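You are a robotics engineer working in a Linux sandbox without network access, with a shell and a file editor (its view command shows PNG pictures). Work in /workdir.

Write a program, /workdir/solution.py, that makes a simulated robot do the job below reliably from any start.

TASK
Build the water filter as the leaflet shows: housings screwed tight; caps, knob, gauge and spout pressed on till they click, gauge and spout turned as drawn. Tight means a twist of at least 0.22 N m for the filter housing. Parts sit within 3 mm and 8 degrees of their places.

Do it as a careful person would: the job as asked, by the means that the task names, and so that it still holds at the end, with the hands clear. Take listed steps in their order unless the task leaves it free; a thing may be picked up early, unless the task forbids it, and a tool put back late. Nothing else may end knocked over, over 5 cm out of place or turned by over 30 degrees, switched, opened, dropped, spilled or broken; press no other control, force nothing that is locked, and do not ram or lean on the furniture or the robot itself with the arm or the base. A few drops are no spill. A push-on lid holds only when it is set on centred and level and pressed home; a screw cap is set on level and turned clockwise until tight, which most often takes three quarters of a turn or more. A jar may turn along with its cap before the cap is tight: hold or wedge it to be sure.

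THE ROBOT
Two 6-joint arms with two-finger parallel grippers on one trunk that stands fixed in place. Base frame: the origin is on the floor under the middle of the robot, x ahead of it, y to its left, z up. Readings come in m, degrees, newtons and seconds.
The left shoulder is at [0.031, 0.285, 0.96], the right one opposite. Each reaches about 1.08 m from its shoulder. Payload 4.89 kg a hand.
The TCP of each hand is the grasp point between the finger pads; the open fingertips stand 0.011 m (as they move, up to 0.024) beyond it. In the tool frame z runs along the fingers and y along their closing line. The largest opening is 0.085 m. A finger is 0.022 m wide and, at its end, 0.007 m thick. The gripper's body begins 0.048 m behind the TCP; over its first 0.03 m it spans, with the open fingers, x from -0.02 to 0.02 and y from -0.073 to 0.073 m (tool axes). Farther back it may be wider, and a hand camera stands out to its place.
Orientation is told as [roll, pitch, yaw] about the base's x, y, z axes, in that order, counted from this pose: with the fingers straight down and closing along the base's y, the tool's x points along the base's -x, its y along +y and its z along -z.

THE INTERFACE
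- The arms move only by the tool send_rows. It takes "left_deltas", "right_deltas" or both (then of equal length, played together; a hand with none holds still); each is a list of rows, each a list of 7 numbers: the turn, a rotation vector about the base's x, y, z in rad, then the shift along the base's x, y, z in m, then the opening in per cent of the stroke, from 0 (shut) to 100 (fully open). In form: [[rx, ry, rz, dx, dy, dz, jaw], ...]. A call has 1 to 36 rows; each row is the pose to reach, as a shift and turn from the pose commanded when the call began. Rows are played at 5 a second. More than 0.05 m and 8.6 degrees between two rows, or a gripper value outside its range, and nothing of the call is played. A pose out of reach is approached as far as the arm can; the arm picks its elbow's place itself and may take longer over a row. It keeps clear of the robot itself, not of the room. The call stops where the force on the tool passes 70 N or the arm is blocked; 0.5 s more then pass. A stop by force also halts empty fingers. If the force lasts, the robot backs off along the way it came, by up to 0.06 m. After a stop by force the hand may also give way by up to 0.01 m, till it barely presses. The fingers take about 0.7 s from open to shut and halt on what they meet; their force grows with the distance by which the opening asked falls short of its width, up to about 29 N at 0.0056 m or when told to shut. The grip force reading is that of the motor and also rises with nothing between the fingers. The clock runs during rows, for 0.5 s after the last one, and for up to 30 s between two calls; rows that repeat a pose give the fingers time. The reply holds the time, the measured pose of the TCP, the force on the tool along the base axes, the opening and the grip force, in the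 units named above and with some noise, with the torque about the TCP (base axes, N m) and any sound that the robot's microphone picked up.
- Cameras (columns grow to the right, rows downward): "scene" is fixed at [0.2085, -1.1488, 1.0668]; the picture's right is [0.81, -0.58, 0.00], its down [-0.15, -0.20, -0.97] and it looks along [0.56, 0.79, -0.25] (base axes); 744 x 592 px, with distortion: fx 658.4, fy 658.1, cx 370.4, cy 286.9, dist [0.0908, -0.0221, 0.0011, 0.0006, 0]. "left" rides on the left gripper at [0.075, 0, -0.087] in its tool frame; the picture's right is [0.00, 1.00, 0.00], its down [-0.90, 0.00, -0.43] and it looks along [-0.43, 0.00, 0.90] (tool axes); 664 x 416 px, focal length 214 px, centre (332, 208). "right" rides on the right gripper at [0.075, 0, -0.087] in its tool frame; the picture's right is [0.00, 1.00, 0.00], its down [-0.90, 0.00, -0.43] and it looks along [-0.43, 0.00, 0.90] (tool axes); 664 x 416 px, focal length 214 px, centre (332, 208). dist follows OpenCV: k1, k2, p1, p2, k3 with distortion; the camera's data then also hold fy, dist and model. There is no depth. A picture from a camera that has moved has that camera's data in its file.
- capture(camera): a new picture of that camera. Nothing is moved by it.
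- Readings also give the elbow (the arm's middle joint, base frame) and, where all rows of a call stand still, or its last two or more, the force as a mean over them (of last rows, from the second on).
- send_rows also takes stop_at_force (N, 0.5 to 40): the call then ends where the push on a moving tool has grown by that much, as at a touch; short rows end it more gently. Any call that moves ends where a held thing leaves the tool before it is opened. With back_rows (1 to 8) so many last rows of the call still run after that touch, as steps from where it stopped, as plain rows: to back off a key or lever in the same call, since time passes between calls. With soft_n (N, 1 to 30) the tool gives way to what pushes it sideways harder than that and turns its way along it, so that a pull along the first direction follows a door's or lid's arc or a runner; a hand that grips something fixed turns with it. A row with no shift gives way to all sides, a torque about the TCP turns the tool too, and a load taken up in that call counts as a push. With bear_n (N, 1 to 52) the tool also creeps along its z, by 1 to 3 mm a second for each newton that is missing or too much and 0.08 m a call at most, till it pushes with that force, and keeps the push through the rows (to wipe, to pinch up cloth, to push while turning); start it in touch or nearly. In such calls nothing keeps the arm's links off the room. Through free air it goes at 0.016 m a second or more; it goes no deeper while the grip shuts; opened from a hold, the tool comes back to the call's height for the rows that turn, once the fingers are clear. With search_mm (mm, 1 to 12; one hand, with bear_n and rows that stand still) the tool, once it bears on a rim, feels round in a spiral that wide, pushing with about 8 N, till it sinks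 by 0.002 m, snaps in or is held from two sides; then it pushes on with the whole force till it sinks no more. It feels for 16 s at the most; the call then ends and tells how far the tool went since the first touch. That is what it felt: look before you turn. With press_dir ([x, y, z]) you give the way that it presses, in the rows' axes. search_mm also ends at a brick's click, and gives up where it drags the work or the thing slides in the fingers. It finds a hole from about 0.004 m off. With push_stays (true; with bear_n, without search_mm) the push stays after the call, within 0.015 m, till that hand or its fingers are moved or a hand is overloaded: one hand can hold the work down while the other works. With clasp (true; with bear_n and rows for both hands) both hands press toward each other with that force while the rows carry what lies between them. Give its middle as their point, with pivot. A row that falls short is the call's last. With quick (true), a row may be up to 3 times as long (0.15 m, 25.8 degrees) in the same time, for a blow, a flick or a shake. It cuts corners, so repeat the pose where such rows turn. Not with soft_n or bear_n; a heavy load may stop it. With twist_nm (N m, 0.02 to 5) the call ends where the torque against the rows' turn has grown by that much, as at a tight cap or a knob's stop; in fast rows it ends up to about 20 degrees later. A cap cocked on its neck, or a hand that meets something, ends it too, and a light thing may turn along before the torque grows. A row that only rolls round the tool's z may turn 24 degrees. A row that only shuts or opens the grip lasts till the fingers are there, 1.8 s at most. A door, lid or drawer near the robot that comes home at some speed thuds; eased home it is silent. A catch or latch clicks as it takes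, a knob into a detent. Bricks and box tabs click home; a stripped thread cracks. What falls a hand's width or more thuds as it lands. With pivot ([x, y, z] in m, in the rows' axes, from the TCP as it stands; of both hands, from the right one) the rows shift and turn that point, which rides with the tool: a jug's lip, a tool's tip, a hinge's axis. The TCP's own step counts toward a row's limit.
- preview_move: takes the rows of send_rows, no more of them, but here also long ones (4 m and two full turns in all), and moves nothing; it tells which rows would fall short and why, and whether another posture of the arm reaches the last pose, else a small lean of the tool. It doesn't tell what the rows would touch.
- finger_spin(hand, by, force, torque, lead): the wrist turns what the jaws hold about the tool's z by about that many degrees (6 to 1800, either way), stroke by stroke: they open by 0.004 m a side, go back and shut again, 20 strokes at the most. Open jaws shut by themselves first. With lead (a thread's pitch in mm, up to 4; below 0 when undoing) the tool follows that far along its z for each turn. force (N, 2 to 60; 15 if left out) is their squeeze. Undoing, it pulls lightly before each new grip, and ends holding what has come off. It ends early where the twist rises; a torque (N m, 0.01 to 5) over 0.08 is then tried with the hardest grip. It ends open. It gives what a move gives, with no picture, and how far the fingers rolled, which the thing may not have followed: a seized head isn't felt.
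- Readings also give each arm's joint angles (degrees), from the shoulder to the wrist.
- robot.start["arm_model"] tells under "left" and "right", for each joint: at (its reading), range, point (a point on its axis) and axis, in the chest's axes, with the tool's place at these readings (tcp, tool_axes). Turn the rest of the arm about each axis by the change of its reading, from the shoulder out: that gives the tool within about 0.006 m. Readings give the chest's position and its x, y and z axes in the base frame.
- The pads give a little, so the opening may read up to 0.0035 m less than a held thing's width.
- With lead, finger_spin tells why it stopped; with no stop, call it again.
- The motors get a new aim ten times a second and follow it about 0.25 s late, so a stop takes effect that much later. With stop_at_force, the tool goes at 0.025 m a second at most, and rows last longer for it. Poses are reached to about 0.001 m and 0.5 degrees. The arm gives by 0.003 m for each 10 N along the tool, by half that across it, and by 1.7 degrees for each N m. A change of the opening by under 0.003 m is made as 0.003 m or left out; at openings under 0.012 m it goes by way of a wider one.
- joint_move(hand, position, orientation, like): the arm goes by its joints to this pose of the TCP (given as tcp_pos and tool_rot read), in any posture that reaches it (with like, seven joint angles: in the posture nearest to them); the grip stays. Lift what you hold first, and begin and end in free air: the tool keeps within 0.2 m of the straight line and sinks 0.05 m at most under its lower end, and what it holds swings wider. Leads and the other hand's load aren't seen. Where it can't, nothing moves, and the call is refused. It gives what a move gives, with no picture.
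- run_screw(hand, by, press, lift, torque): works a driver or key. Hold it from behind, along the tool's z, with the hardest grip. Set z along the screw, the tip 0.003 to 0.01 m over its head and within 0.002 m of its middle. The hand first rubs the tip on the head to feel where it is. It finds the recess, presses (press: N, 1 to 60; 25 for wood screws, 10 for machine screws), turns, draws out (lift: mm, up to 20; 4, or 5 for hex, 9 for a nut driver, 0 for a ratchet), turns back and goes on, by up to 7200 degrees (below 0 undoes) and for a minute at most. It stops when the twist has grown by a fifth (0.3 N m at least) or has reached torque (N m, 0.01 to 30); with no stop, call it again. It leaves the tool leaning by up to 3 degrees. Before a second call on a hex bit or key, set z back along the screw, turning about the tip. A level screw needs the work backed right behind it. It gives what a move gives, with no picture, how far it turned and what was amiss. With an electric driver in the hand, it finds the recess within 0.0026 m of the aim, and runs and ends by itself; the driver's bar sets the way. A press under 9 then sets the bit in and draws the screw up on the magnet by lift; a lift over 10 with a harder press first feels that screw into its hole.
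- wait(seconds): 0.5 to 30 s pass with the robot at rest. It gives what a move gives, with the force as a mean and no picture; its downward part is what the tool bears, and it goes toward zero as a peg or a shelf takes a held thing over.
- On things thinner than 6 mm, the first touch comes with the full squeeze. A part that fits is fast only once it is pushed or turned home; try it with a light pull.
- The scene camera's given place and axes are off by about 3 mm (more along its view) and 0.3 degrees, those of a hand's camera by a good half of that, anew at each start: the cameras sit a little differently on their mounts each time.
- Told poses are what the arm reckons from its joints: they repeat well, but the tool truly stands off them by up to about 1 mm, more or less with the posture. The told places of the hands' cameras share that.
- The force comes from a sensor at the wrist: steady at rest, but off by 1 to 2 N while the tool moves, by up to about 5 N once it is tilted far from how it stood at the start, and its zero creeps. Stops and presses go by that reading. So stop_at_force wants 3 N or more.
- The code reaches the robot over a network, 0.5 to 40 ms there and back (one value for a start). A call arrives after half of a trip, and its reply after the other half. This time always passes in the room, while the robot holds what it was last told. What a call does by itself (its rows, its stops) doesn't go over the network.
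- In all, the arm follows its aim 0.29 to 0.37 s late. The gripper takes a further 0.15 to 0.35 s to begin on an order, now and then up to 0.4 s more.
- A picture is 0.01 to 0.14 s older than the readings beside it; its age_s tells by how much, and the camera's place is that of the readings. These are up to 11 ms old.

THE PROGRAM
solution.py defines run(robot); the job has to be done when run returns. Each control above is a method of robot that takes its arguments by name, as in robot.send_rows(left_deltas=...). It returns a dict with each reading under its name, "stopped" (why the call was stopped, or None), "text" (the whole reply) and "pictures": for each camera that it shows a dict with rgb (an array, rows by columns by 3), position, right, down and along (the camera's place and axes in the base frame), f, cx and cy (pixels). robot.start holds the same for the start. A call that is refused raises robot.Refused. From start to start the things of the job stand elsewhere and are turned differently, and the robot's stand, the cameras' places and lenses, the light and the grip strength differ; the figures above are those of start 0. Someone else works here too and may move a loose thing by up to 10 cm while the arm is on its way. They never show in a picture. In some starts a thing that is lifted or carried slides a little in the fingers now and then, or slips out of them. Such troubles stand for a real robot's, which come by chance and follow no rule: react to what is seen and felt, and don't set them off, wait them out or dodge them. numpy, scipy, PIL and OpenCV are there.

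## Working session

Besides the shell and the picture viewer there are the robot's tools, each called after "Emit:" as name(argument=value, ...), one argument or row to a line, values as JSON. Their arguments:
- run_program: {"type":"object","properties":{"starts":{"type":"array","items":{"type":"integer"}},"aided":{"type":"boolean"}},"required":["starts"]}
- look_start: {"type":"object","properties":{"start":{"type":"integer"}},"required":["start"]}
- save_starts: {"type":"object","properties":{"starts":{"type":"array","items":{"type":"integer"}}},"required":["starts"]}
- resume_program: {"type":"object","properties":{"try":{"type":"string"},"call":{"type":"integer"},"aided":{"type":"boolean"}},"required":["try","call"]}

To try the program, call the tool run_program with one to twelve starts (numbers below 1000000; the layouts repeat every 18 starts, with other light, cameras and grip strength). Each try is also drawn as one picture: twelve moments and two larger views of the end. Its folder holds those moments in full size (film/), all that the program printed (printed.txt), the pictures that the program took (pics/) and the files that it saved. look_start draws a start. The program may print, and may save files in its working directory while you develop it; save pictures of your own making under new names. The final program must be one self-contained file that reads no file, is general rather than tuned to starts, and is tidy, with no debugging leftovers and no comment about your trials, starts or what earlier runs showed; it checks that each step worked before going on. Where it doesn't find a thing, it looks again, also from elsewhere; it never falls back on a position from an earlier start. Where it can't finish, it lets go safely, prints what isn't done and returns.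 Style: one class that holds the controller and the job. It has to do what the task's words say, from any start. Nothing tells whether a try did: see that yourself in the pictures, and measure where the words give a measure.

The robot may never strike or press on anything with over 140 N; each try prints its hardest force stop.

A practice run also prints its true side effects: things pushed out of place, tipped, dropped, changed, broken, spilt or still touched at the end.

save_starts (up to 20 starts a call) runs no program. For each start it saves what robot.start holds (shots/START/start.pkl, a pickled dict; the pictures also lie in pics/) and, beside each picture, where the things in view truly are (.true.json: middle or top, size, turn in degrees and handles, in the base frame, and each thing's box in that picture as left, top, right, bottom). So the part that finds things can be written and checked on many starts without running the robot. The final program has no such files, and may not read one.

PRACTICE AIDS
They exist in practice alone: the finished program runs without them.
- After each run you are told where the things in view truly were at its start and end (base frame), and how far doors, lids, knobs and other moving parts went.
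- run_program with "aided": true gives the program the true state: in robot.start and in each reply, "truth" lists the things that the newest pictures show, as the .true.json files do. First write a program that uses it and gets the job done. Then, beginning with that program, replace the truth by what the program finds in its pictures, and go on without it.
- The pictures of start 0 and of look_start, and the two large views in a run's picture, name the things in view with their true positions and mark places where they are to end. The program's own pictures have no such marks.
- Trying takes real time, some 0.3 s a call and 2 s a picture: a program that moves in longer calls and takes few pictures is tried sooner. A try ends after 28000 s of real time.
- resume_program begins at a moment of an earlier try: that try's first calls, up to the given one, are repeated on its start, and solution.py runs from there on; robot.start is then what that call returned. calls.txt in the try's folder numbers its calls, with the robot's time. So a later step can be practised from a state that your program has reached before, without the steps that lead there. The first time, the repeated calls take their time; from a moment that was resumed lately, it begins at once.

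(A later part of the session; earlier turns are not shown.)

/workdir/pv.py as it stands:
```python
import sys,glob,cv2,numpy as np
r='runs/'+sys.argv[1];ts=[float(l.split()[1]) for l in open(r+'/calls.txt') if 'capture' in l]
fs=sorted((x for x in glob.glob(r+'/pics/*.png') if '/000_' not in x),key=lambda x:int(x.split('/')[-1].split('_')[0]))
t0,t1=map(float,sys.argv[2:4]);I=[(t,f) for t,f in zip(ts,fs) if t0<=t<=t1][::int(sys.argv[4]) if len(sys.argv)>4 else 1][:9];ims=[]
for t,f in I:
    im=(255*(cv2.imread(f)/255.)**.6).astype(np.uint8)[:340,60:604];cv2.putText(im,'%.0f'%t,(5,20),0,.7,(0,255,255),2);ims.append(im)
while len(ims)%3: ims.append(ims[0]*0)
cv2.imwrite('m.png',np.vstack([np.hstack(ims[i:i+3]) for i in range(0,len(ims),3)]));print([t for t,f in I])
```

Emit:
run_program(
  starts=[5,6,7,10,8,17,9,14,4,15,3,13],
  aided=true,
)

```text
start 5: the program ran to its end; ended at 1187 s after 439 calls; force stops 0; side effects: none; picture: runs/031_start5/film.png
truly, at the start (base frame, m): water filter base middle [0.706, -0.098, 0.736], turned -86.0 degrees; seal ring middle [0.608, -0.526, 0.728], turned 0.0 degrees; sediment cartridge middle [0.668, 0.24, 0.764], turned 180.0 degrees; centring ring middle [0.6, 0.326, 0.724], turned 180.0 degrees; seal ring middle [0.608, -0.44, 0.728], turned 0.0 degrees; carbon cartridge middle [0.668, 0.154, 0.764], turned 180.0 degrees; centring ring middle [0.6, 0.24, 0.724], turned 180.0 degrees; seal ring middle [0.608, -0.354, 0.728], turned 0.0 degrees; mineral cartridge middle [0.668, 0.326, 0.764], turned 180.0 degrees; centring ring middle [0.6, 0.154, 0.724], turned 180.0 degrees; drip tray middle [0.752, -0.45, 0.73], turned 0.0 degrees; drip grid middle [0.665, -0.594, 0.727], turned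 92.0 degrees; filter housing middle [0.748, 0.326, 0.771], turned 180.0 degrees; drain cap middle [0.68, -0.445, 0.727], turned 0.0 degrees; filter housing middle [0.748, 0.24, 0.771], turned 180.0 degrees; drain cap middle [0.696, -0.507, 0.727], turned 71.0 degrees
truly, at the end (base frame, m): water filter base middle [0.706, -0.098, 0.736], turned -87.0 degrees; seal ring middle [0.608, -0.526, 0.728], turned 0.0 degrees; sediment cartridge middle [0.726, 0.044, 0.783], turned -177.0 degrees; centring ring middle [0.6, 0.326, 0.724], turned 180.0 degrees; seal ring middle [0.608, -0.44, 0.728], turned 0.0 degrees; carbon cartridge middle [0.731, -0.038, 0.783], turned -177.0 degrees; centring ring middle [0.6, 0.24, 0.724], turned 180.0 degrees; seal ring middle [0.608, -0.354, 0.728], turned 0.0 degrees; mineral cartridge middle [0.736, -0.12, 0.783], turned -177.0 degrees; centring ring middle [0.6, 0.154, 0.724], turned 180.0 degrees; drip tray middle [0.752, -0.45, 0.73], turned 0.0 degrees; drip grid middle [0.665, -0.594, 0.727], turned 92.0 degrees; filter housing middle [0.748, 0.326, 0.771], turned 180.0 degrees; drain cap middle [0.68, -0.445, 0.727], turned 0.0 degrees; filter housing middle [1.054, 0.113, 0.736], turned -29.0 degrees; drain cap middle [0.696, -0.507, 0.727], turned 71.0 degrees
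housing 1: it slipped out of the fingers.
housing 2: it slipped out of the fingers.
GAVE UP housing 2 the housing 2 was not found
Not done: seal 1, seal 2, seal 3, centring ring 1, centring ring 2, centring ring 3, housing 2, housing 3, white cap, black cap, blue cap, gauge, knob, drip tray, drip grid, spout.

start 6: the program ran to its end; ended at 944 s after 393 calls; force stops 0; side effects: none; picture: runs/031_start6/film.png
truly, at the start (base frame, m): water filter base middle [0.798, -0.061, 0.736], turned -93.0 degrees; seal ring middle [0.708, -0.476, 0.728], turned 0.0 degrees; sediment cartridge middle [0.763, 0.289, 0.764], turned -176.0 degrees; centring ring middle [0.689, 0.37, 0.724], turned -176.0 degrees; seal ring middle [0.708, -0.39, 0.728], turned 0.0 degrees; carbon cartridge middle [0.769, 0.203, 0.764], turned -176.0 degrees; centring ring middle [0.695, 0.284, 0.724], turned -176.0 degrees; seal ring middle [0.708, -0.304, 0.728], turned 0.0 degrees; mineral cartridge middle [0.757, 0.375, 0.764], turned -176.0 degrees; centring ring middle [0.701, 0.199, 0.724], turned -176.0 degrees; drip tray middle [0.852, -0.4, 0.73], turned 0.0 degrees; drip grid middle [0.812, -0.604, 0.727], turned -154.0 degrees; filter housing middle [0.837, 0.38, 0.771], turned -176.0 degrees; drain cap middle [0.78, -0.395, 0.727], turned 0.0 degrees; filter housing middle [0.843, 0.294, 0.771], turned -176.0 degrees; drain cap middle [0.875, -0.574, 0.719], turned -84.0 degrees
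truly, at the end (base frame, m): water filter base middle [0.798, -0.062, 0.736], turned -93.0 degrees; seal ring middle [0.708, -0.476, 0.728], turned 0.0 degrees; sediment cartridge middle [0.833, 0.076, 0.783], turned -179.0 degrees; centring ring middle [0.825, -0.087, 0.821], turned 171.0 degrees; seal ring middle [0.708, -0.39, 0.728], turned 0.0 degrees; carbon cartridge middle [0.829, -0.006, 0.783], turned -179.0 degrees; centring ring middle [0.83, -0.006, 0.821], turned -179.0 degrees; seal ring middle [0.708, -0.304, 0.728], turned 0.0 degrees; mineral cartridge middle [0.825, -0.087, 0.783], turned -179.0 degrees; centring ring middle [0.834, 0.076, 0.821], turned -179.0 degrees; drip tray middle [0.852, -0.4, 0.73], turned 0.0 degrees; drip grid middle [0.812, -0.604, 0.727], turned -154.0 degrees; filter housing middle [0.825, -0.087, 0.795], turned -178.0 degrees; drain cap middle [0.78, -0.395, 0.727], turned 0.0 degrees; filter housing middle [0.911, -0.052, 0.737], turned 16.0 degrees; drain cap middle [0.875, -0.574, 0.719], turned -84.0 degrees
housing 1: it slipped out of the fingers.
housing 2: it slipped out of the fingers.
housing 2: there is no way to grip it.
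housing 2: there is no way to grip it.
housing 2: there is no way to grip it.
housing 2: there is no way to grip it.
housing 2: there is no way to grip it.
GAVE UP housing 2 the housing 2 could not be fitted
housing 3: it slipped out of the fingers.
Not done: seal 1, seal 2, seal 3, housing 2, white cap, black cap, blue cap, gauge, knob, drip tray, drip grid, spout.

start 7: the program ran to its end; ended at 1144 s after 446 calls; force stops 0; side effects: none; picture: runs/031_start7/film.png
truly, at the start (base frame, m): water filter base middle [0.732, 0.053, 0.736], turned -93.0 degrees; seal ring middle [0.658, -0.376, 0.728], turned 0.0 degrees; sediment cartridge middle [0.706, 0.406, 0.764], turned -179.0 degrees; centring ring middle [0.637, 0.491, 0.724], turned -179.0 degrees; seal ring middle [0.658, -0.29, 0.728], turned 0.0 degrees; carbon cartridge middle [0.708, 0.32, 0.764], turned -179.0 degrees; centring ring middle [0.638, 0.405, 0.724], turned -179.0 degrees; seal ring middle [0.658, -0.204, 0.728], turned 0.0 degrees; mineral cartridge middle [0.705, 0.492, 0.764], turned -179.0 degrees; centring ring middle [0.64, 0.319, 0.724], turned -179.0 degrees; drip tray middle [0.802, -0.3, 0.73], turned 0.0 degrees; drip grid middle [0.771, -0.41, 0.736], turned -1.0 degrees; filter housing middle [0.785, 0.494, 0.771], turned -179.0 degrees; drain cap middle [0.73, -0.295, 0.727], turned 0.0 degrees; filter housing middle [0.786, 0.408, 0.771], turned -179.0 degrees; drain cap middle [0.815, -0.486, 0.719], turned -6.0 degrees
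truly, at the end (base frame, m): water filter base middle [0.732, 0.053, 0.736], turned -93.0 degrees; seal ring middle [0.658, -0.376, 0.728], turned 0.0 degrees; sediment cartridge middle [0.767, 0.191, 0.783], turned 178.0 degrees; centring ring middle [0.758, 0.028, 0.821], turned 178.0 degrees; seal ring middle [0.658, -0.29, 0.728], turned 0.0 degrees; carbon cartridge middle [0.762, 0.11, 0.783], turned 178.0 degrees; centring ring middle [0.762, 0.11, 0.821], turned -180.0 degrees; seal ring middle [0.658, -0.204, 0.728], turned 0.0 degrees; mineral cartridge middle [0.758, 0.027, 0.783], turned 177.0 degrees; centring ring middle [0.767, 0.191, 0.821], turned 178.0 degrees; drip tray middle [0.802, -0.3, 0.73], turned 0.0 degrees; drip grid middle [0.771, -0.41, 0.736], turned -1.0 degrees; filter housing middle [0.785, 0.494, 0.771], turned -179.0 degrees; drain cap middle [0.73, -0.295, 0.727], turned 0.0 degrees; filter housing middle [0.987, 0.114, 0.737], turned -176.0 degrees; drain cap middle [0.815, -0.486, 0.719], turned -6.0 degrees
housing 1: it slipped out of the fingers.
housing 2: it slipped out of the fingers.
GAVE UP housing 2 the housing 2 was not found
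Not done: seal 1, seal 2, seal 3, housing 2, housing 3, white cap, black cap, blue cap, gauge, knob, drip tray, drip grid, spout.

start 10: the program ran to its end; ended at 904 s after 366 calls; force stops 0; side effects: none; picture: runs/031_start10/film.png
truly, at the start (base frame, m): water filter base middle [0.696, 0.0, 0.736], turned -84.0 degrees; seal ring middle [0.621, -0.422, 0.728], turned -1.0 degrees; sediment cartridge middle [0.653, 0.355, 0.764], turned 177.0 degrees; centring ring middle [0.59, 0.445, 0.724], turned 177.0 degrees; seal ring middle [0.623, -0.336, 0.728], turned -1.0 degrees; carbon cartridge middle [0.648, 0.269, 0.764], turned 177.0 degrees; centring ring middle [0.585, 0.359, 0.724], turned 177.0 degrees; seal ring middle [0.625, -0.25, 0.728], turned -1.0 degrees; mineral cartridge middle [0.658, 0.441, 0.764], turned 177.0 degrees; centring ring middle [0.58, 0.273, 0.724], turned 177.0 degrees; drip tray middle [0.767, -0.349, 0.73], turned -1.0 degrees; drip grid middle [0.73, -0.427, 0.736], turned -171.0 degrees; filter housing middle [0.738, 0.436, 0.771], turned 177.0 degrees; drain cap middle [0.695, -0.343, 0.727], turned -1.0 degrees; filter housing middle [0.733, 0.35, 0.771], turned 177.0 degrees; drain cap middle [0.68, -0.542, 0.719], turned -155.0 degrees
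truly, at the end (base frame, m): water filter base middle [0.696, 0.0, 0.736], turned -84.0 degrees; seal ring middle [0.621, -0.422, 0.728], turned -1.0 degrees; sediment cartridge middle [0.709, 0.142, 0.783], turned 172.0 degrees; centring ring middle [0.727, -0.021, 0.821], turned 171.0 degrees; seal ring middle [0.623, -0.336, 0.728], turned -1.0 degrees; carbon cartridge middle [0.718, 0.061, 0.783], turned 173.0 degrees; centring ring middle [0.718, 0.061, 0.821], turned 173.0 degrees; seal ring middle [0.625, -0.25, 0.728], turned -1.0 degrees; mineral cartridge middle [0.727, -0.021, 0.783], turned 173.0 degrees; centring ring middle [0.71, 0.142, 0.821], turned 172.0 degrees; drip tray middle [0.767, -0.349, 0.73], turned -1.0 degrees; drip grid middle [0.73, -0.427, 0.736], turned -171.0 degrees; filter housing middle [0.726, -0.021, 0.795], turned 148.0 degrees; drain cap middle [0.695, -0.343, 0.727], turned -1.0 degrees; filter housing middle [0.718, 0.061, 0.795], turned 18.0 degrees; drain cap middle [0.68, -0.542, 0.719], turned -155.0 degrees
housing 2: it slipped out of the fingers.
Not done: seal 1, seal 2, seal 3, white cap, black cap, blue cap, gauge, knob, drip tray, drip grid, spout.

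start 8: the program ran to its end; ended at 654 s after 297 calls; force stops 0; side effects: none; picture: runs/031_start8/film.png
truly, at the start (base frame, m): water filter base middle [0.682, -0.106, 0.736], turned -95.0 degrees; seal ring middle [0.601, -0.525, 0.728], turned 1.0 degrees; sediment cartridge middle [0.662, 0.263, 0.764], turned -174.0 degrees; centring ring middle [0.585, 0.341, 0.724], turned -174.0 degrees; seal ring middle [0.6, -0.44, 0.728], turned 1.0 degrees; carbon cartridge middle [0.671, 0.177, 0.764], turned -174.0 degrees; centring ring middle [0.594, 0.255, 0.724], turned -174.0 degrees; seal ring middle [0.599, -0.354, 0.728], turned 1.0 degrees; mineral cartridge middle [0.652, 0.348, 0.764], turned -174.0 degrees; centring ring middle [0.603, 0.17, 0.724], turned -174.0 degrees; drip tray middle [0.744, -0.448, 0.73], turned 1.0 degrees; drip grid middle [0.736, -0.62, 0.727], turned 116.0 degrees; filter housing middle [0.732, 0.357, 0.771], turned -174.0 degrees; drain cap middle [0.672, -0.444, 0.727], turned 1.0 degrees; filter housing middle [0.741, 0.271, 0.771], turned -174.0 degrees; drain cap middle [0.616, -0.603, 0.719], turned -108.0 degrees
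truly, at the end (base frame, m): water filter base middle [0.682, -0.106, 0.736], turned -95.0 degrees; seal ring middle [0.708, -0.133, 0.74], turned -87.0 degrees; sediment cartridge middle [0.723, 0.031, 0.783], turned -168.0 degrees; centring ring middle [0.585, 0.341, 0.724], turned -174.0 degrees; seal ring middle [0.716, -0.051, 0.74], turned -100.0 degrees; carbon cartridge middle [0.715, -0.051, 0.783], turned -93.0 degrees; centring ring middle [0.594, 0.255, 0.724], turned -174.0 degrees; seal ring middle [0.723, 0.03, 0.74], turned -87.0 degrees; mineral cartridge middle [0.708, -0.132, 0.783], turned -103.0 degrees; centring ring middle [0.603, 0.17, 0.724], turned -174.0 degrees; drip tray middle [0.744, -0.448, 0.73], turned 1.0 degrees; drip grid middle [0.736, -0.62, 0.727], turned 116.0 degrees; filter housing middle [0.732, 0.357, 0.771], turned -174.0 degrees; drain cap middle [0.672, -0.444, 0.727], turned 1.0 degrees; filter housing middle [0.741, 0.271, 0.771], turned -174.0 degrees; drain cap middle [0.616, -0.603, 0.719], turned -108.0 degrees
seal 2: it slipped out of the fingers.
carbon cartridge: it slipped out of the fingers.
mineral cartridge: it slipped out of the fingers.
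Not done: centring ring 1, centring ring 2, centring ring 3, housing 1, housing 2, housing 3, white cap, black cap, blue cap, gauge, knob, drip tray, drip grid, spout.

start 17: the program ran to its end; ended at 560 s after 272 calls; force stops 0; side effects: none; picture: runs/031_start17/film.png
truly, at the start (base frame, m): water filter base middle [0.701, -0.012, 0.736], turned -91.0 degrees; seal ring middle [0.628, -0.432, 0.728], turned -1.0 degrees; sediment cartridge middle [0.649, 0.356, 0.764], turned -178.0 degrees; centring ring middle [0.578, 0.44, 0.724], turned -178.0 degrees; seal ring middle [0.629, -0.346, 0.728], turned -1.0 degrees; carbon cartridge middle [0.651, 0.27, 0.764], turned -178.0 degrees; centring ring middle [0.581, 0.354, 0.724], turned -178.0 degrees; seal ring middle [0.63, -0.26, 0.728], turned -1.0 degrees; mineral cartridge middle [0.646, 0.442, 0.764], turned -178.0 degrees; centring ring middle [0.583, 0.268, 0.724], turned -178.0 degrees; drip tray middle [0.773, -0.358, 0.73], turned -1.0 degrees; drip grid middle [0.759, -0.5, 0.732], turned -12.0 degrees; filter housing middle [0.726, 0.444, 0.771], turned -178.0 degrees; drain cap middle [0.701, -0.352, 0.727], turned -1.0 degrees; filter housing middle [0.729, 0.358, 0.771], turned -178.0 degrees; drain cap middle [0.546, -0.37, 0.719], turned 149.0 degrees
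truly, at the end (base frame, m): water filter base middle [0.701, -0.012, 0.736], turned -91.0 degrees; seal ring middle [0.729, -0.036, 0.74], turned -32.0 degrees; sediment cartridge middle [0.732, 0.128, 0.783], turned -177.0 degrees; centring ring middle [0.578, 0.44, 0.724], turned -178.0 degrees; seal ring middle [0.73, 0.045, 0.74], turned 39.0 degrees; carbon cartridge middle [0.73, 0.046, 0.783], turned -179.0 degrees; centring ring middle [0.581, 0.354, 0.724], turned -178.0 degrees; seal ring middle [0.732, 0.129, 0.74], turned 59.0 degrees; mineral cartridge middle [0.729, -0.036, 0.783], turned -179.0 degrees; centring ring middle [0.583, 0.268, 0.724], turned -178.0 degrees; drip tray middle [0.773, -0.358, 0.73], turned -1.0 degrees; drip grid middle [0.759, -0.5, 0.732], turned -12.0 degrees; filter housing middle [0.726, 0.444, 0.771], turned -178.0 degrees; drain cap middle [0.701, -0.352, 0.727], turned -1.0 degrees; filter housing middle [0.729, 0.358, 0.771], turned -178.0 degrees; drain cap middle [0.546, -0.37, 0.719], turned 149.0 degrees
seal 1: it slipped out of the fingers.
seal 2: it slipped out of the fingers.
seal 3: it slipped out of the fingers.
sediment cartridge: it slipped out of the fingers.
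Not done: centring ring 1, centring ring 2, centring ring 3, housing 1, housing 2, housing 3, white cap, black cap, blue cap, gauge, knob, drip tray, drip grid, spout.

start 9: the program ran to its end; ended at 484 s after 227 calls; force stops 0; side effects: none; picture: runs/031_start9/film.png
truly, at the start (base frame, m): water filter base middle [0.697, 0.004, 0.736], turned -88.0 degrees; seal ring middle [0.619, -0.413, 0.728], turned -1.0 degrees; sediment cartridge middle [0.659, 0.367, 0.764], turned -175.0 degrees; centring ring middle [0.583, 0.446, 0.724], turned -175.0 degrees; seal ring middle [0.621, -0.327, 0.728], turned -1.0 degrees; carbon cartridge middle [0.668, 0.282, 0.764], turned -175.0 degrees; centring ring middle [0.592, 0.361, 0.724], turned -175.0 degrees; seal ring middle [0.622, -0.241, 0.728], turned -1.0 degrees; mineral cartridge middle [0.651, 0.453, 0.764], turned -175.0 degrees; centring ring middle [0.6, 0.275, 0.724], turned -175.0 degrees; drip tray middle [0.764, -0.34, 0.73], turned -1.0 degrees; drip grid middle [0.656, -0.52, 0.727], turned 105.0 degrees; filter housing middle [0.731, 0.46, 0.771], turned -175.0 degrees; drain cap middle [0.693, -0.334, 0.727], turned -1.0 degrees; filter housing middle [0.739, 0.375, 0.771], turned -175.0 degrees; drain cap middle [0.548, -0.463, 0.719], turned 1.0 degrees
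truly, at the end (base frame, m): water filter base middle [0.697, 0.004, 0.736], turned -88.0 degrees; seal ring middle [0.619, -0.413, 0.728], turned -1.0 degrees; sediment cartridge middle [0.659, 0.367, 0.764], turned -175.0 degrees; centring ring middle [0.583, 0.446, 0.724], turned -175.0 degrees; seal ring middle [0.621, -0.327, 0.728], turned -1.0 degrees; carbon cartridge middle [0.668, 0.282, 0.764], turned -175.0 degrees; centring ring middle [0.592, 0.361, 0.724], turned -175.0 degrees; seal ring middle [0.621, -0.241, 0.728], turned -1.0 degrees; mineral cartridge middle [0.651, 0.453, 0.764], turned -175.0 degrees; centring ring middle [0.6, 0.275, 0.724], turned -175.0 degrees; drip tray middle [0.764, -0.34, 0.73], turned -1.0 degrees; drip grid middle [0.656, -0.52, 0.727], turned 105.0 degrees; filter housing middle [0.731, 0.46, 0.771], turned -175.0 degrees; drain cap middle [0.649, 0.142, 0.747], turned -125.0 degrees; filter housing middle [0.739, 0.375, 0.771], turned -175.0 degrees; drain cap middle [0.652, 0.06, 0.747], turned 2.0 degrees
white cap: it slipped out of the fingers.
knob: it slipped out of the fingers.
Not done: seal 1, seal 2, seal 3, sediment cartridge, carbon cartridge, mineral cartridge, centring ring 1, centring ring 2, centring ring 3, housing 1, housing 2, housing 3, drip tray, drip grid, spout.

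start 14: the program ran to its end; ended at 711 s after 340 calls; force stops 0; side effects: none; picture: runs/031_start14/film.png
truly, at the start (base frame, m): water filter base middle [0.755, -0.086, 0.736], turned -90.0 degrees; seal ring middle [0.636, -0.503, 0.728], turned -3.0 degrees; sediment cartridge middle [0.707, 0.254, 0.764], turned 174.0 degrees; centring ring middle [0.648, 0.347, 0.724], turned 174.0 degrees; seal ring middle [0.641, -0.417, 0.728], turned -3.0 degrees; carbon cartridge middle [0.698, 0.169, 0.764], turned 174.0 degrees; centring ring middle [0.639, 0.261, 0.724], turned 174.0 degrees; seal ring middle [0.645, -0.331, 0.728], turned -3.0 degrees; mineral cartridge middle [0.715, 0.34, 0.764], turned 174.0 degrees; centring ring middle [0.631, 0.176, 0.724], turned 174.0 degrees; drip tray middle [0.784, -0.434, 0.73], turned -3.0 degrees; drip grid middle [0.726, -0.623, 0.727], turned -2.0 degrees; filter housing middle [0.795, 0.332, 0.771], turned 174.0 degrees; drain cap middle [0.712, -0.426, 0.727], turned -3.0 degrees; filter housing middle [0.786, 0.247, 0.771], turned 174.0 degrees; drain cap middle [0.652, -0.595, 0.719], turned 100.0 degrees
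truly, at the end (base frame, m): water filter base middle [0.755, -0.086, 0.736], turned -90.0 degrees; seal ring middle [0.636, -0.503, 0.728], turned -3.0 degrees; sediment cartridge middle [0.707, 0.254, 0.764], turned 174.0 degrees; centring ring middle [0.648, 0.347, 0.724], turned 174.0 degrees; seal ring middle [0.64, -0.417, 0.728], turned -3.0 degrees; carbon cartridge middle [0.698, 0.169, 0.764], turned 174.0 degrees; centring ring middle [0.639, 0.261, 0.724], turned 174.0 degrees; seal ring middle [0.645, -0.331, 0.728], turned -3.0 degrees; mineral cartridge middle [0.715, 0.34, 0.764], turned 174.0 degrees; centring ring middle [0.631, 0.176, 0.724], turned 174.0 degrees; drip tray middle [0.784, -0.435, 0.73], turned -3.0 degrees; drip grid middle [0.726, -0.623, 0.727], turned -2.0 degrees; filter housing middle [0.795, 0.332, 0.771], turned 174.0 degrees; drain cap middle [0.713, 0.054, 0.747], turned -62.0 degrees; filter housing middle [0.786, 0.247, 0.771], turned 174.0 degrees; drain cap middle [0.713, -0.028, 0.747], turned 107.0 degrees
white cap: it slipped out of the fingers.
white cap: the fingers met something on the way down.
white cap: the fingers met something on the way down.
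black cap: it slipped out of the fingers.
gauge: it slipped out of the fingers.
knob: it slipped out of the fingers.
Not done: seal 1, seal 2, seal 3, sediment cartridge, carbon cartridge, mineral cartridge, centring ring 1, centring ring 2, centring ring 3, housing 1, housing 2, housing 3, drip tray, drip grid, spout.

start 4: the program ran to its end; ended at 510 s after 260 calls; force stops 0; side effects: none; picture: runs/031_start4/film.png
truly, at the start (base frame, m): water filter base middle [0.73, -0.102, 0.736], turned -90.0 degrees; seal ring middle [0.621, -0.519, 0.728], turned -3.0 degrees; sediment cartridge middle [0.668, 0.24, 0.764], turned -180.0 degrees; centring ring middle [0.6, 0.326, 0.724], turned 180.0 degrees; seal ring middle [0.625, -0.433, 0.728], turned -3.0 degrees; carbon cartridge middle [0.668, 0.154, 0.764], turned -180.0 degrees; centring ring middle [0.6, 0.24, 0.724], turned 180.0 degrees; seal ring middle [0.629, -0.347, 0.728], turned -3.0 degrees; mineral cartridge middle [0.668, 0.326, 0.764], turned 180.0 degrees; centring ring middle [0.6, 0.154, 0.724], turned 180.0 degrees; drip tray middle [0.768, -0.45, 0.73], turned -3.0 degrees; drip grid middle [0.697, -0.564, 0.736], turned 78.0 degrees; filter housing middle [0.748, 0.326, 0.771], turned 180.0 degrees; drain cap middle [0.697, -0.442, 0.727], turned -3.0 degrees; filter housing middle [0.748, 0.24, 0.771], turned 180.0 degrees; drain cap middle [0.709, -0.668, 0.719], turned 40.0 degrees
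truly, at the end (base frame, m): water filter base middle [0.73, -0.102, 0.736], turned -90.0 degrees; seal ring middle [0.621, -0.519, 0.728], turned -3.0 degrees; sediment cartridge middle [0.76, 0.038, 0.783], turned 180.0 degrees; centring ring middle [0.759, -0.127, 0.821], turned 179.0 degrees; seal ring middle [0.625, -0.433, 0.728], turned -3.0 degrees; carbon cartridge middle [0.759, -0.044, 0.783], turned 142.0 degrees; centring ring middle [0.759, -0.044, 0.821], turned 180.0 degrees; seal ring middle [0.629, -0.347, 0.728], turned -3.0 degrees; mineral cartridge middle [0.759, -0.126, 0.783], turned 179.0 degrees; centring ring middle [0.76, 0.038, 0.821], turned 179.0 degrees; drip tray middle [0.768, -0.45, 0.73], turned -3.0 degrees; drip grid middle [0.697, -0.564, 0.736], turned 78.0 degrees; filter housing middle [0.748, 0.326, 0.771], turned -180.0 degrees; drain cap middle [0.697, -0.442, 0.727], turned -3.0 degrees; filter housing middle [0.748, 0.24, 0.771], turned -180.0 degrees; drain cap middle [0.709, -0.668, 0.719], turned 40.0 degrees
carbon cartridge: it slipped out of the fingers.
carbon cartridge: it is not seen in its place.
mineral cartridge: it slipped out of the fingers.
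centring ring 1: it slipped out of the fingers.
centring ring 3: it slipped out of the fingers.
Not done: seal 1, seal 2, seal 3, housing 1, housing 2, housing 3, white cap, black cap, blue cap, gauge, knob, drip tray, drip grid, spout.

start 15: the program ran to its end; ended at 1122 s after 432 calls; force stops 0; side effects: none; picture: runs/031_start15/film.png
truly, at the start (base frame, m): water filter base middle [0.735, -0.157, 0.736], turned -89.0 degrees; seal ring middle [0.608, -0.576, 0.728], turned 0.0 degrees; sediment cartridge middle [0.668, 0.203, 0.764], turned 177.0 degrees; centring ring middle [0.604, 0.293, 0.724], turned 177.0 degrees; seal ring middle [0.608, -0.49, 0.728], turned 0.0 degrees; carbon cartridge middle [0.663, 0.117, 0.764], turned 177.0 degrees; centring ring middle [0.6, 0.207, 0.724], turned 177.0 degrees; seal ring middle [0.608, -0.404, 0.728], turned 0.0 degrees; mineral cartridge middle [0.672, 0.289, 0.764], turned 177.0 degrees; centring ring middle [0.595, 0.121, 0.724], turned 177.0 degrees; drip tray middle [0.752, -0.5, 0.73], turned 0.0 degrees; drip grid middle [0.679, -0.551, 0.736], turned -89.0 degrees; filter housing middle [0.752, 0.285, 0.771], turned 177.0 degrees; drain cap middle [0.68, -0.495, 0.727], turned 0.0 degrees; filter housing middle [0.748, 0.199, 0.771], turned 177.0 degrees; drain cap middle [0.679, -0.659, 0.718], turned 31.0 degrees
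truly, at the end (base frame, m): water filter base middle [0.735, -0.157, 0.736], turned -89.0 degrees; seal ring middle [0.608, -0.576, 0.728], turned 0.0 degrees; sediment cartridge middle [0.714, -0.028, 0.754], turned 157.0 degrees; centring ring middle [0.604, 0.293, 0.724], turned 177.0 degrees; seal ring middle [0.608, -0.49, 0.728], turned 0.0 degrees; carbon cartridge middle [0.762, -0.099, 0.783], turned 178.0 degrees; centring ring middle [0.59, 0.21, 0.724], turned 179.0 degrees; seal ring middle [0.608, -0.404, 0.728], turned 0.0 degrees; mineral cartridge middle [0.688, 0.055, 0.726], turned -94.0 degrees; centring ring middle [0.76, -0.017, 0.743], turned 176.0 degrees; drip tray middle [0.752, -0.5, 0.73], turned 0.0 degrees; drip grid middle [0.679, -0.551, 0.736], turned -89.0 degrees; filter housing middle [0.752, 0.285, 0.771], turned 177.0 degrees; drain cap middle [0.68, -0.495, 0.727], turned 0.0 degrees; filter housing middle [0.644, 0.153, 0.746], turned 5.0 degrees; drain cap middle [0.679, -0.659, 0.718], turned 31.0 degrees
sediment cartridge: it slipped out of the fingers.
sediment cartridge: it is not seen in its place.
GAVE UP sediment cartridge the sediment cartridge was not found
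mineral cartridge: it slipped out of the fingers.
mineral cartridge: there is no way to grip it.
mineral cartridge: there is no way to grip it.
mineral cartridge: there is no way to grip it.
mineral cartridge: there is no way to grip it.
mineral cartridge: there is no way to grip it.
GAVE UP mineral cartridge the mineral cartridge could not be fitted
centring ring 1: it slipped out of the fingers.
centring ring 1: it is not seen in its place.
centring ring 1: there is no way to grip it.
centring ring 1: there is no way to grip it.
centring ring 1: there is no way to grip it.
centring ring 1: there is no way to grip it.
GAVE UP centring ring 1 the centring ring 1 could not be fitted
Not done: seal 1, seal 2, seal 3, sediment cartridge, mineral cartridge, centring ring 1, centring ring 2, centring ring 3, housing 1, housing 2, housing 3, white cap, black cap, blue cap, gauge, knob, drip tray, drip grid, spout.

start 3: the program ran to its end; ended at 954 s after 340 calls; force stops 0; side effects: none; picture: runs/031_start3/film.png
truly, at the start (base frame, m): water filter base middle [0.76, -0.05, 0.736], turned -90.0 degrees; seal ring middle [0.659, -0.47, 0.728], turned -2.0 degrees; sediment cartridge middle [0.697, 0.319, 0.764], turned 179.0 degrees; centring ring middle [0.63, 0.406, 0.724], turned 179.0 degrees; seal ring middle [0.663, -0.384, 0.728], turned -2.0 degrees; carbon cartridge middle [0.695, 0.233, 0.764], turned 179.0 degrees; centring ring middle [0.629, 0.32, 0.724], turned 179.0 degrees; seal ring middle [0.667, -0.298, 0.728], turned -2.0 degrees; mineral cartridge middle [0.698, 0.405, 0.764], turned 179.0 degrees; centring ring middle [0.627, 0.234, 0.724], turned 179.0 degrees; drip tray middle [0.806, -0.4, 0.73], turned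 -2.0 degrees; drip grid middle [0.822, -0.508, 0.737], turned 26.0 degrees; filter housing middle [0.778, 0.403, 0.771], turned 179.0 degrees; drain cap middle [0.735, -0.392, 0.727], turned -2.0 degrees; filter housing middle [0.777, 0.317, 0.771], turned 179.0 degrees; drain cap middle [0.778, -0.615, 0.719], turned 73.0 degrees
truly, at the end (base frame, m): water filter base middle [0.76, -0.05, 0.736], turned -90.0 degrees; seal ring middle [0.659, -0.47, 0.728], turned -2.0 degrees; sediment cartridge middle [0.697, 0.319, 0.764], turned 179.0 degrees; centring ring middle [0.63, 0.406, 0.724], turned 179.0 degrees; seal ring middle [0.663, -0.384, 0.728], turned -2.0 degrees; carbon cartridge middle [0.695, 0.233, 0.764], turned 179.0 degrees; centring ring middle [0.629, 0.32, 0.724], turned 179.0 degrees; seal ring middle [0.667, -0.298, 0.728], turned -2.0 degrees; mineral cartridge middle [0.698, 0.405, 0.764], turned 179.0 degrees; centring ring middle [0.627, 0.234, 0.724], turned 179.0 degrees; drip tray middle [0.731, -0.185, 0.749], turned 90.0 degrees; drip grid middle [0.731, -0.185, 0.759], turned 90.0 degrees; filter housing middle [0.778, 0.403, 0.771], turned 179.0 degrees; drain cap middle [0.735, -0.392, 0.728], turned -2.0 degrees; filter housing middle [0.777, 0.317, 0.771], turned 179.0 degrees; drain cap middle [0.778, -0.615, 0.719], turned 73.0 degrees
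drip tray: it slipped out of the fingers.
drip grid: it slipped out of the fingers.
GAVE UP spout the spout was not found
Not done: seal 1, seal 2, seal 3, sediment cartridge, carbon cartridge, mineral cartridge, centring ring 1, centring ring 2, centring ring 3, housing 1, housing 2, housing 3, white cap, black cap, blue cap, gauge, knob, spout.

start 13: the program ran to its end; ended at 350 s after 159 calls; force stops 0; side effects: none; picture: runs/031_start13/film.png
truly, at the start (base frame, m): water filter base middle [0.78, -0.114, 0.736], turned -89.0 degrees; seal ring middle [0.708, -0.526, 0.728], turned 0.0 degrees; sediment cartridge middle [0.752, 0.249, 0.764], turned 179.0 degrees; centring ring middle [0.686, 0.336, 0.724], turned 179.0 degrees; seal ring middle [0.708, -0.44, 0.728], turned 0.0 degrees; carbon cartridge middle [0.751, 0.163, 0.764], turned 179.0 degrees; centring ring middle [0.684, 0.25, 0.724], turned 179.0 degrees; seal ring middle [0.708, -0.354, 0.728], turned 0.0 degrees; mineral cartridge middle [0.754, 0.335, 0.764], turned 179.0 degrees; centring ring middle [0.683, 0.164, 0.724], turned 179.0 degrees; drip tray middle [0.852, -0.45, 0.73], turned 0.0 degrees; drip grid middle [0.862, -0.64, 0.727], turned 151.0 degrees; filter housing middle [0.834, 0.333, 0.771], turned 179.0 degrees; drain cap middle [0.78, -0.445, 0.727], turned 0.0 degrees; filter housing middle [0.832, 0.247, 0.771], turned 179.0 degrees; drain cap middle [0.779, -0.633, 0.719], turned -82.0 degrees
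truly, at the end (base frame, m): water filter base middle [0.78, -0.115, 0.736], turned -89.0 degrees; seal ring middle [0.708, -0.526, 0.728], turned 0.0 degrees; sediment cartridge middle [0.752, 0.249, 0.764], turned 179.0 degrees; centring ring middle [0.686, 0.336, 0.724], turned 179.0 degrees; seal ring middle [0.708, -0.44, 0.728], turned 0.0 degrees; carbon cartridge middle [0.751, 0.163, 0.764], turned 179.0 degrees; centring ring middle [0.684, 0.25, 0.724], turned 179.0 degrees; seal ring middle [0.708, -0.354, 0.728], turned 0.0 degrees; mineral cartridge middle [0.754, 0.335, 0.764], turned 179.0 degrees; centring ring middle [0.683, 0.164, 0.724], turned 179.0 degrees; drip tray middle [0.754, -0.25, 0.749], turned -90.0 degrees; drip grid middle [0.753, -0.25, 0.759], turned 90.0 degrees; filter housing middle [0.834, 0.333, 0.771], turned 179.0 degrees; drain cap middle [0.78, -0.445, 0.728], turned 0.0 degrees; filter housing middle [0.832, 0.247, 0.771], turned 179.0 degrees; drain cap middle [0.779, -0.633, 0.719], turned -82.0 degrees
drip tray: it slipped out of the fingers.
drip grid: it slipped out of the fingers.
Not done: seal 1, seal 2, seal 3, sediment cartridge, carbon cartridge, mineral cartridge, centring ring 1, centring ring 2, centring ring 3, housing 1, housing 2, housing 3, white cap, black cap, blue cap, gauge, knob.
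```

```bash
cd /workdir; for s in 5 6 7 10; do echo "--- $s"; awk '/== housing 1/{f=1} f' runs/031_start$s/log.txt | grep -E "==|INJ|SETB|GAVE|rearr|search|sight3|make room|neighb" | cut -c1-170 | head -24; done; echo; awk '/== spout/{f=1} f' runs/031_start3/log.txt | grep -E "==|INJ|SETB|GAVE|rearr|search|sight|make room|neighb|ident" | cut -c1-200 | head -24; grep -E "spout|INJ" runs/031_start3/log.txt | head -12 | cut -c1-200
```

```text
--- 5
 155.9    23 == housing 1
 171.9    24 INJECTED DROP housing 1 [0.726 0.043 0.937] thud
 171.9    24 SETBACK it slipped out of the fingers
 171.9    24 == housing 1
 194.9    29    sight3 0.21 [709.   43.8 800.7] tilt 162.4 yaw -26.7 
 217.6    33    search housing 1 [(0.49, 90, [723.0, 172.0, 746.0])]
 239.2    38    sight3 0.54 [722.5 172.1 746.1] tilt 90.0 yaw 91.3 
 239.2   103    rearrange 90 [0.76  0.146 0.746] 180 7
 303.8   104 == housing 1
 319.4   108    sight3 0.54 [708.3 148.7 746.1] tilt 90.0 yaw 179.6 
 319.4   110    rearrange 0 [0.732 0.146 0.719] -87 1
 354.3   110 == housing 1
 371.7   115    sight3 0.75 [732.9 146.8 771. ] tilt 0.0 yaw 0.2 
 539.0   116 == housing 2
 557.9   117 INJECTED DROP housing 2 [ 0.734 -0.008  0.961] thud
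 557.9   117 SETBACK it slipped out of the fingers
 557.9   117 == housing 2
 578.4   142    search housing 2 []
 646.4   285    search housing 2 [(0.2, 155, [542.0, 311.0, 761.0])]
 696.7   290    sight3 0.27 [530.5 297.  746.1] tilt 90.0 yaw 179.3 
 742.6   478    search housing 2 [(0.31, 174, [408.0, -321.0, 763.0]), (0.27, 173, [408.0, -483.0, 763.0])]
 789.8   483    sight3 0.15 [ 423.8 -319.   783.5] tilt 152.6 yaw -18.8 
 812.1   487    sight3 0.17 [ 432.3 -470.3  789.5] tilt 136.1 yaw -53.6 
 863.7   669    search housing 2 [(0.29, 173, [407.0, 324.0, 763.0]), (0.28, 104, [450.0, 450.0, 741.0]), (0.24, 112, [397.0, 148.0, 755.0])]
--- 6
 226.2    26 == housing 1
 242.0    26 INJECTED DROP housing 1 [0.838 0.124 0.937] thud
 242.0    26 SETBACK it slipped out of the fingers
 242.0    26 == housing 1
 263.5    30    search housing 1 [(0.64, 0, [846.0, 191.0, 771.0])]
 285.0    36    sight3 0.62 [845.7 191.1 771. ] tilt 0.0 yaw 0.1 
 462.8    37 == housing 2
 480.0    37 INJECTED DROP housing 2 [0.832 0.101 0.96 ] thud
 480.0    37 SETBACK it slipped out of the fingers
 480.0    37 == housing 2
 501.8    63    search housing 2 [(0.29, 90, [912.0, -50.0, 737.0])]
 545.4    68    sight3 0.41 [910.9 -50.5 737.1] tilt 90.0 yaw 106.2 err [-0.1  1.5  0.1] yaw 16 tilt 90
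 545.4    68 SETBACK there is no way to grip it
 545.4    68 == housing 2
 579.1    74    sight3 0.42 [910.8 -50.4 737.1] tilt 90.0 yaw 106.2 err [-0.2  1.6  0.1] yaw 16 tilt 90
 579.1    75 SETBACK there is no way to grip it
 579.1    75 == housing 2
 613.3    80    sight3 0.42 [910.9 -50.4 737.1] tilt 90.0 yaw 106.0 err [-0.1  1.6  0.1] yaw 16 tilt 90
 613.3    81 SETBACK there is no way to grip it
 613.3    81 == housing 2
 647.7    86    sight3 0.42 [910.8 -50.6 737.1] tilt 90.0 yaw 106.2 err [-0.2  1.4  0.1] yaw 16 tilt 90
 647.7    87 SETBACK there is no way to grip it
 647.7    87 == housing 2
 681.9    93    sight3 0.42 [910.9 -50.6 737.1] tilt 90.0 yaw 106.2 err [-0.1  1.4  0.1] yaw 16 tilt 90
--- 7
 231.6    25 == housing 1
 247.5    26 INJECTED DROP housing 1 [0.774 0.237 0.937] thud
 247.5    26 SETBACK it slipped out of the fingers
 247.5    26 == housing 1
 269.0    30    search housing 1 [(0.7, 0, [786.0, 318.0, 771.0])]
 290.7    35    sight3 0.73 [785.7 317.8 771. ] tilt 0.0 yaw 0.1 
 464.9    36 == housing 2
 482.5    36 INJECTED DROP housing 2 [0.765 0.141 0.961] None
 482.5    36 SETBACK it slipped out of the fingers
 482.5    36 == housing 2
 504.7    63    search housing 2 []
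 574.1   217    search housing 2 [(0.23, 156, [621.0, 540.0, 773.0])]
 624.3   221    sight3 0.20 [622.8 538.4 793. ] tilt 153.9 yaw -114.0 
 670.9   420    search housing 2 []
 745.8   605    search housing 2 [(0.3, 154, [472.0, 446.0, 765.0])]
 792.5   610    sight3 0.22 [466.8 432.  769.3] tilt 143.8 yaw 87.6 
 841.4   822    search housing 2 [(0.22, 175, [480.0, -133.0, 762.0]), (0.22, 135, [478.0, -75.0, 761.0])]
 889.7   827    sight3 0.24 [ 462.7 -145.3  746.1] tilt 90.0 yaw 179.7 
 912.3   832    sight3 0.08 [475.  -83.9 778. ] tilt 180.0 yaw 88.4 
 967.9  1038    search housing 2 [(0.25, 98, [638.0, 495.0, 747.0]), (0.24, 157, [740.0, 568.0, 760.0]), (0.23, 173, [631.0, 556.0, 762.0])]
1016.2  1043    sight3 0.26 [619.5 494.4 753.1] tilt 90.0 yaw -90.5 
1039.0  1047    sight3 0.20 [730.6 565.4 751.6] tilt 71.9 yaw 90.6 
1061.8  1052    sight3 0.23 [627.2 570.6 789.6] tilt 165.3 yaw -165.9 
1109.4  1241    search housing 2 []
--- 10
 234.0    26 == housing 1
 402.9    27 == housing 2
 420.6    27 INJECTED DROP housing 2 [0.721 0.122 0.961] thud
 420.6    27 SETBACK it slipped out of the fingers
 420.6    27 == housing 2
 441.4    54    search housing 2 [(0.39, 90, [708.0, 257.0, 746.0]), (0.29, 98, [706.0, 227.0, 769.0]), (0.21, 154, [837.0, 194.0, 762.0])]
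 486.1    59    sight3 0.50 [708.5 258.  746.1] tilt 90.0 yaw 99.1 err [-0.5 -0.   1.1] yaw -172 tilt 89
 486.1    61    rearrange 0 [0.732 0.278 0.719] -84 1
 521.7    62 == housing 2
 538.0    67    sight3 0.71 [733.4 278.5 771. ] tilt 0.0 yaw 0.0 err [-0.6 -0.5  0. ] yaw 42 tilt 0
 717.1    68 == housing 3

 367.4    64 == spout
 369.6    64    sight1 0.08 [ 801.  -277.3  787. ] tilt 2.4 yaw 167.8 
 383.1    92    identified [(0.16, 2), (0.16, 145), (0.15, 90), (0.14, 3), (0.14, 3), (0.14, 4), (0.14, 3), (0.13, 3)]
 383.1    92    sight3 0.14 [ 817.7 -276.4  786.5] tilt 0.7 yaw 0.2 
 428.2   138    search spout [(0.28, 88, [794.0, -169.0, 750.0])]
 475.9   166    identified [(0.27, 91), (0.22, 85), (0.2, 91), (0.19, 84), (0.19, 78), (0.18, 90), (0.18, 89), (0.17, 90)]
 475.9   167    sight3 0.29 [ 793.3 -174.1  749.9] tilt 91.8 yaw 133.2 
 548.6   400    search spout []
 620.2   718    search spout []
 695.0  1025    search spout []
 768.0  1357    search spout []
 847.4  1674    search spout []
 921.0  1973    search spout []
 921.0  1973 GAVE UP spout the spout was not found
  55.4    21    search spout [(0.6, 3, [810.0, -284.0, 787.0])]
  55.4    21    found spout 0.00 [ 810.1 -284.2  787. ] tilt 3.2 yaw 177.8 
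  99.5    23 INJECTED DROP drip tray [ 0.762 -0.286  0.908] thud
 275.1    49 INJECTED DROP drip grid [ 0.748 -0.248  0.92 ] thud
 367.4    64 == spout
 428.2   138    search spout [(0.28, 88, [794.0, -169.0, 750.0])]
 548.6   400    search spout []
 620.2   718    search spout []
 695.0  1025    search spout []
 768.0  1357    search spout []
 847.4  1674    search spout []
 921.0  1973    search spout []
```

```bash
cd /workdir && awk '/== sediment/{f=1} f' runs/031_start15/log.txt | grep -E "==|INJ|SETB|GAVE|rearr|search|sight3|make room|neighb|ident|confirm" | cut -c1-210 | head -50
```

```text
  53.7    21 == sediment cartridge
  88.0    22 INJECTED DROP sediment cartridge [ 0.757 -0.008  0.914] thud
  88.0    22 SETBACK it slipped out of the fingers
  88.0    22 == sediment cartridge
  95.5    22    confirm1 0.06 [762.1 -17.4 783.5] tilt 3.6 yaw -88.9 
 102.7    22    confirm3 0.06 [759.7 -17.2 783.2] tilt 0.8 yaw -88.9 
 102.7    22 SETBACK it is not seen in its place
 102.7    22 == sediment cartridge
 127.8    28    identified [(0.16, 138), (0.15, 90), (0.15, 154), (0.15, 20), (0.14, 1), (0.14, 162), (0.13, 8), (0.13, 108)]
 127.8    28    sight3 0.23 [746.4 -24.1 770.1] tilt 138.1 yaw 34.2 err [35.4 -1.1 16.1] yaw 148 tilt 90
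 150.1    43    search sediment cartridge [(0.41, 90, [710.0, -24.0, 755.0])]
 183.3    49    identified [(0.36, 91), (0.36, 91), (0.36, 89), (0.35, 89), (0.33, 88), (0.26, 98), (0.25, 90), (0.22, 81)]
 183.3    49    sight3 0.42 [710.  -24.4 754.5] tilt 90.0 yaw -121.7 err [-1.  -1.4  0.5] yaw 148 tilt 90
 230.9   130    search sediment cartridge []
 301.7   241    search sediment cartridge [(0.3, 90, [711.0, -24.0, 755.0])]
 349.2   246    identified [(0.36, 91), (0.36, 91), (0.35, 89), (0.35, 89), (0.27, 98), (0.25, 85), (0.24, 90), (0.23, 84)]
 349.2   246    sight3 0.42 [709.8 -24.5 754.5] tilt 90.0 yaw -121.7 err [-1.2 -1.5  0.5] yaw 148 tilt 90
 398.8   346    search sediment cartridge []
 468.7   462    search sediment cartridge []
 547.9   565    search sediment cartridge []
 616.3   670    search sediment cartridge []
 616.3   670 GAVE UP sediment cartridge the sediment cartridge was not found
 616.3   670 == carbon cartridge
 670.1   671    confirm1 0.62 [762.2 -99.4 782.9] tilt 1.3 yaw -88.9 err [ 0.2 -0.4 -0.1] yaw 178 tilt 0
 670.1   671 == mineral cartridge
 687.7   671 INJECTED DROP mineral cartridge [0.699 0.139 0.927] None
 687.7   671 SETBACK it slipped out of the fingers
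 687.7   671 == mineral cartridge
 708.6   672    search mineral cartridge [(0.62, 90, [688.0, 55.0, 726.0])]
 726.9   677    identified [(0.57, 90), (0.56, 90), (0.53, 88), (0.53, 90), (0.53, 90), (0.52, 90), (0.52, 90), (0.52, 90)]
 726.9   677    sight3 0.71 [688.3  54.6 726.5] tilt 90.0 yaw -3.8 err [ 0.3 -0.4  0.5] yaw -94 tilt 90
 726.9   679 SETBACK there is no way to grip it
 726.9   679 == mineral cartridge
 761.0   684    identified [(0.54, 90), (0.54, 90), (0.51, 89), (0.51, 89), (0.5, 90), (0.5, 88), (0.5, 90), (0.49, 90)]
 761.0   684    sight3 0.69 [688.3  54.4 726.5] tilt 90.0 yaw -4.0 err [ 0.3 -0.6  0.5] yaw -94 tilt 90
 761.0   686 SETBACK there is no way to grip it
 761.0   686 == mineral cartridge
 795.5   692    identified [(0.57, 90), (0.57, 90), (0.54, 90), (0.54, 90), (0.52, 88), (0.52, 90), (0.52, 90), (0.52, 90)]
 795.5   692    sight3 0.70 [688.1  54.5 726.5] tilt 90.0 yaw -4.1 err [ 0.1 -0.5  0.5] yaw -94 tilt 90
 795.5   694 SETBACK there is no way to grip it
 795.5   694 == mineral cartridge
 830.3   699    identified [(0.57, 90), (0.57, 90), (0.54, 89), (0.54, 90), (0.52, 90), (0.52, 90), (0.52, 90), (0.51, 87)]
 830.3   699    sight3 0.71 [688.1  54.3 726.5] tilt 90.0 yaw -3.8 err [ 0.1 -0.7  0.5] yaw -94 tilt 90
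 830.3   701 SETBACK there is no way to grip it
 830.3   701 == mineral cartridge
 865.0   707    identified [(0.55, 90), (0.55, 90), (0.52, 90), (0.52, 89), (0.51, 90), (0.51, 88), (0.51, 90), (0.51, 90)]
 865.0   707    sight3 0.69 [688.4  54.5 726.5] tilt 90.0 yaw -4.1 err [ 0.4 -0.5  0.5] yaw -94 tilt 90
 865.0   709 SETBACK there is no way to grip it
 865.0   709 == mineral cartridge
 865.0   709 GAVE UP mineral cartridge the mineral cartridge could not be fitted
```

```bash
cd /workdir && awk '/== drip tray/{f=1} f' runs/031_start3/log.txt | grep -E "==|INJ|SETB|plan|rearr|search|sight3|aside|neighb|\*" | cut -c1-170 | head -26; python3 pv.py 031_start3 78 385 3
```

```text
  55.4    22 == drip tray
  80.8    23    plan right cost 5.5 lean 20 yaw 88 -> 0 [-0.  -5.3 31.7] gaps 9 5
  99.5    23 INJECTED DROP drip tray [ 0.762 -0.286  0.908] thud
  99.5    23 SETBACK it slipped out of the fingers
  99.5    23 == drip tray
 122.1    35    search drip tray [(0.4, 90, [821.0, -364.0, 744.0])]
 155.3    38    sight3 0.59 [ 820.  -363.9  746.4] tilt 90.0 yaw -88.1 err [-1.   0.1  0.4] yaw 2 tilt 90
 155.3    43    rearrange 0 [ 0.792 -0.43   0.719] 180 4
 155.3    43    plan right cost 8.3 lean 45 yaw -88 -> 90 [-13.9   0.   30.9] gaps 14 18
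 183.4    44    aside [ 0.   -0.02  0.  ]
 202.6    44    * None stopped in row 10 (right hand): the force on the tool changed by as mu
 205.4    44 == drip tray
 226.3    47    sight3 0.72 [ 791.6 -427.9  730. ] tilt 0.0 yaw -179.7 err [-0.4  0.1  0. ] yaw -180 tilt 0
 226.3    47    plan right cost 3.1 lean 10 yaw 90 -> -0 [ 0.   2.7 32.4] gaps 15 6
 250.0    48    * None stopped in row 8 (right hand): the force on the tool changed by as muc
 252.7    48 == drip grid
 260.0    48    plan right cost 1.8 lean 0 yaw -64 -> -0 [ 0.   0.  43.6] gaps 84 7
 275.1    49 INJECTED DROP drip grid [ 0.748 -0.248  0.92 ] thud
 275.1    49 SETBACK it slipped out of the fingers
 275.1    49 == drip grid
 297.0    54    search drip grid [(0.65, 0, [788.0, -316.0, 736.0]), (0.33, 132, [795.0, -315.0, 735.0])]
 321.6    59    sight3 0.55 [ 788.2 -315.3  736.5] tilt 0.0 yaw -102.1 err [-0.8  0.7  0.5] yaw 78 tilt 0
 321.6    63    plan right cost 8.3 lean 25 yaw -2 -> 10 [ 1.4 -8.2 45.8] gaps 5 6
 345.1    63    aside [0. 0. 0.]
 364.1    64    * None stopped in row 14 (right hand): the force on the tool changed by as mu
 367.4    64 == spout
[80.8, 106.5, 122.2, 155.3, 210.1, 230.8, 260.0, 281.4, 297.0]
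```

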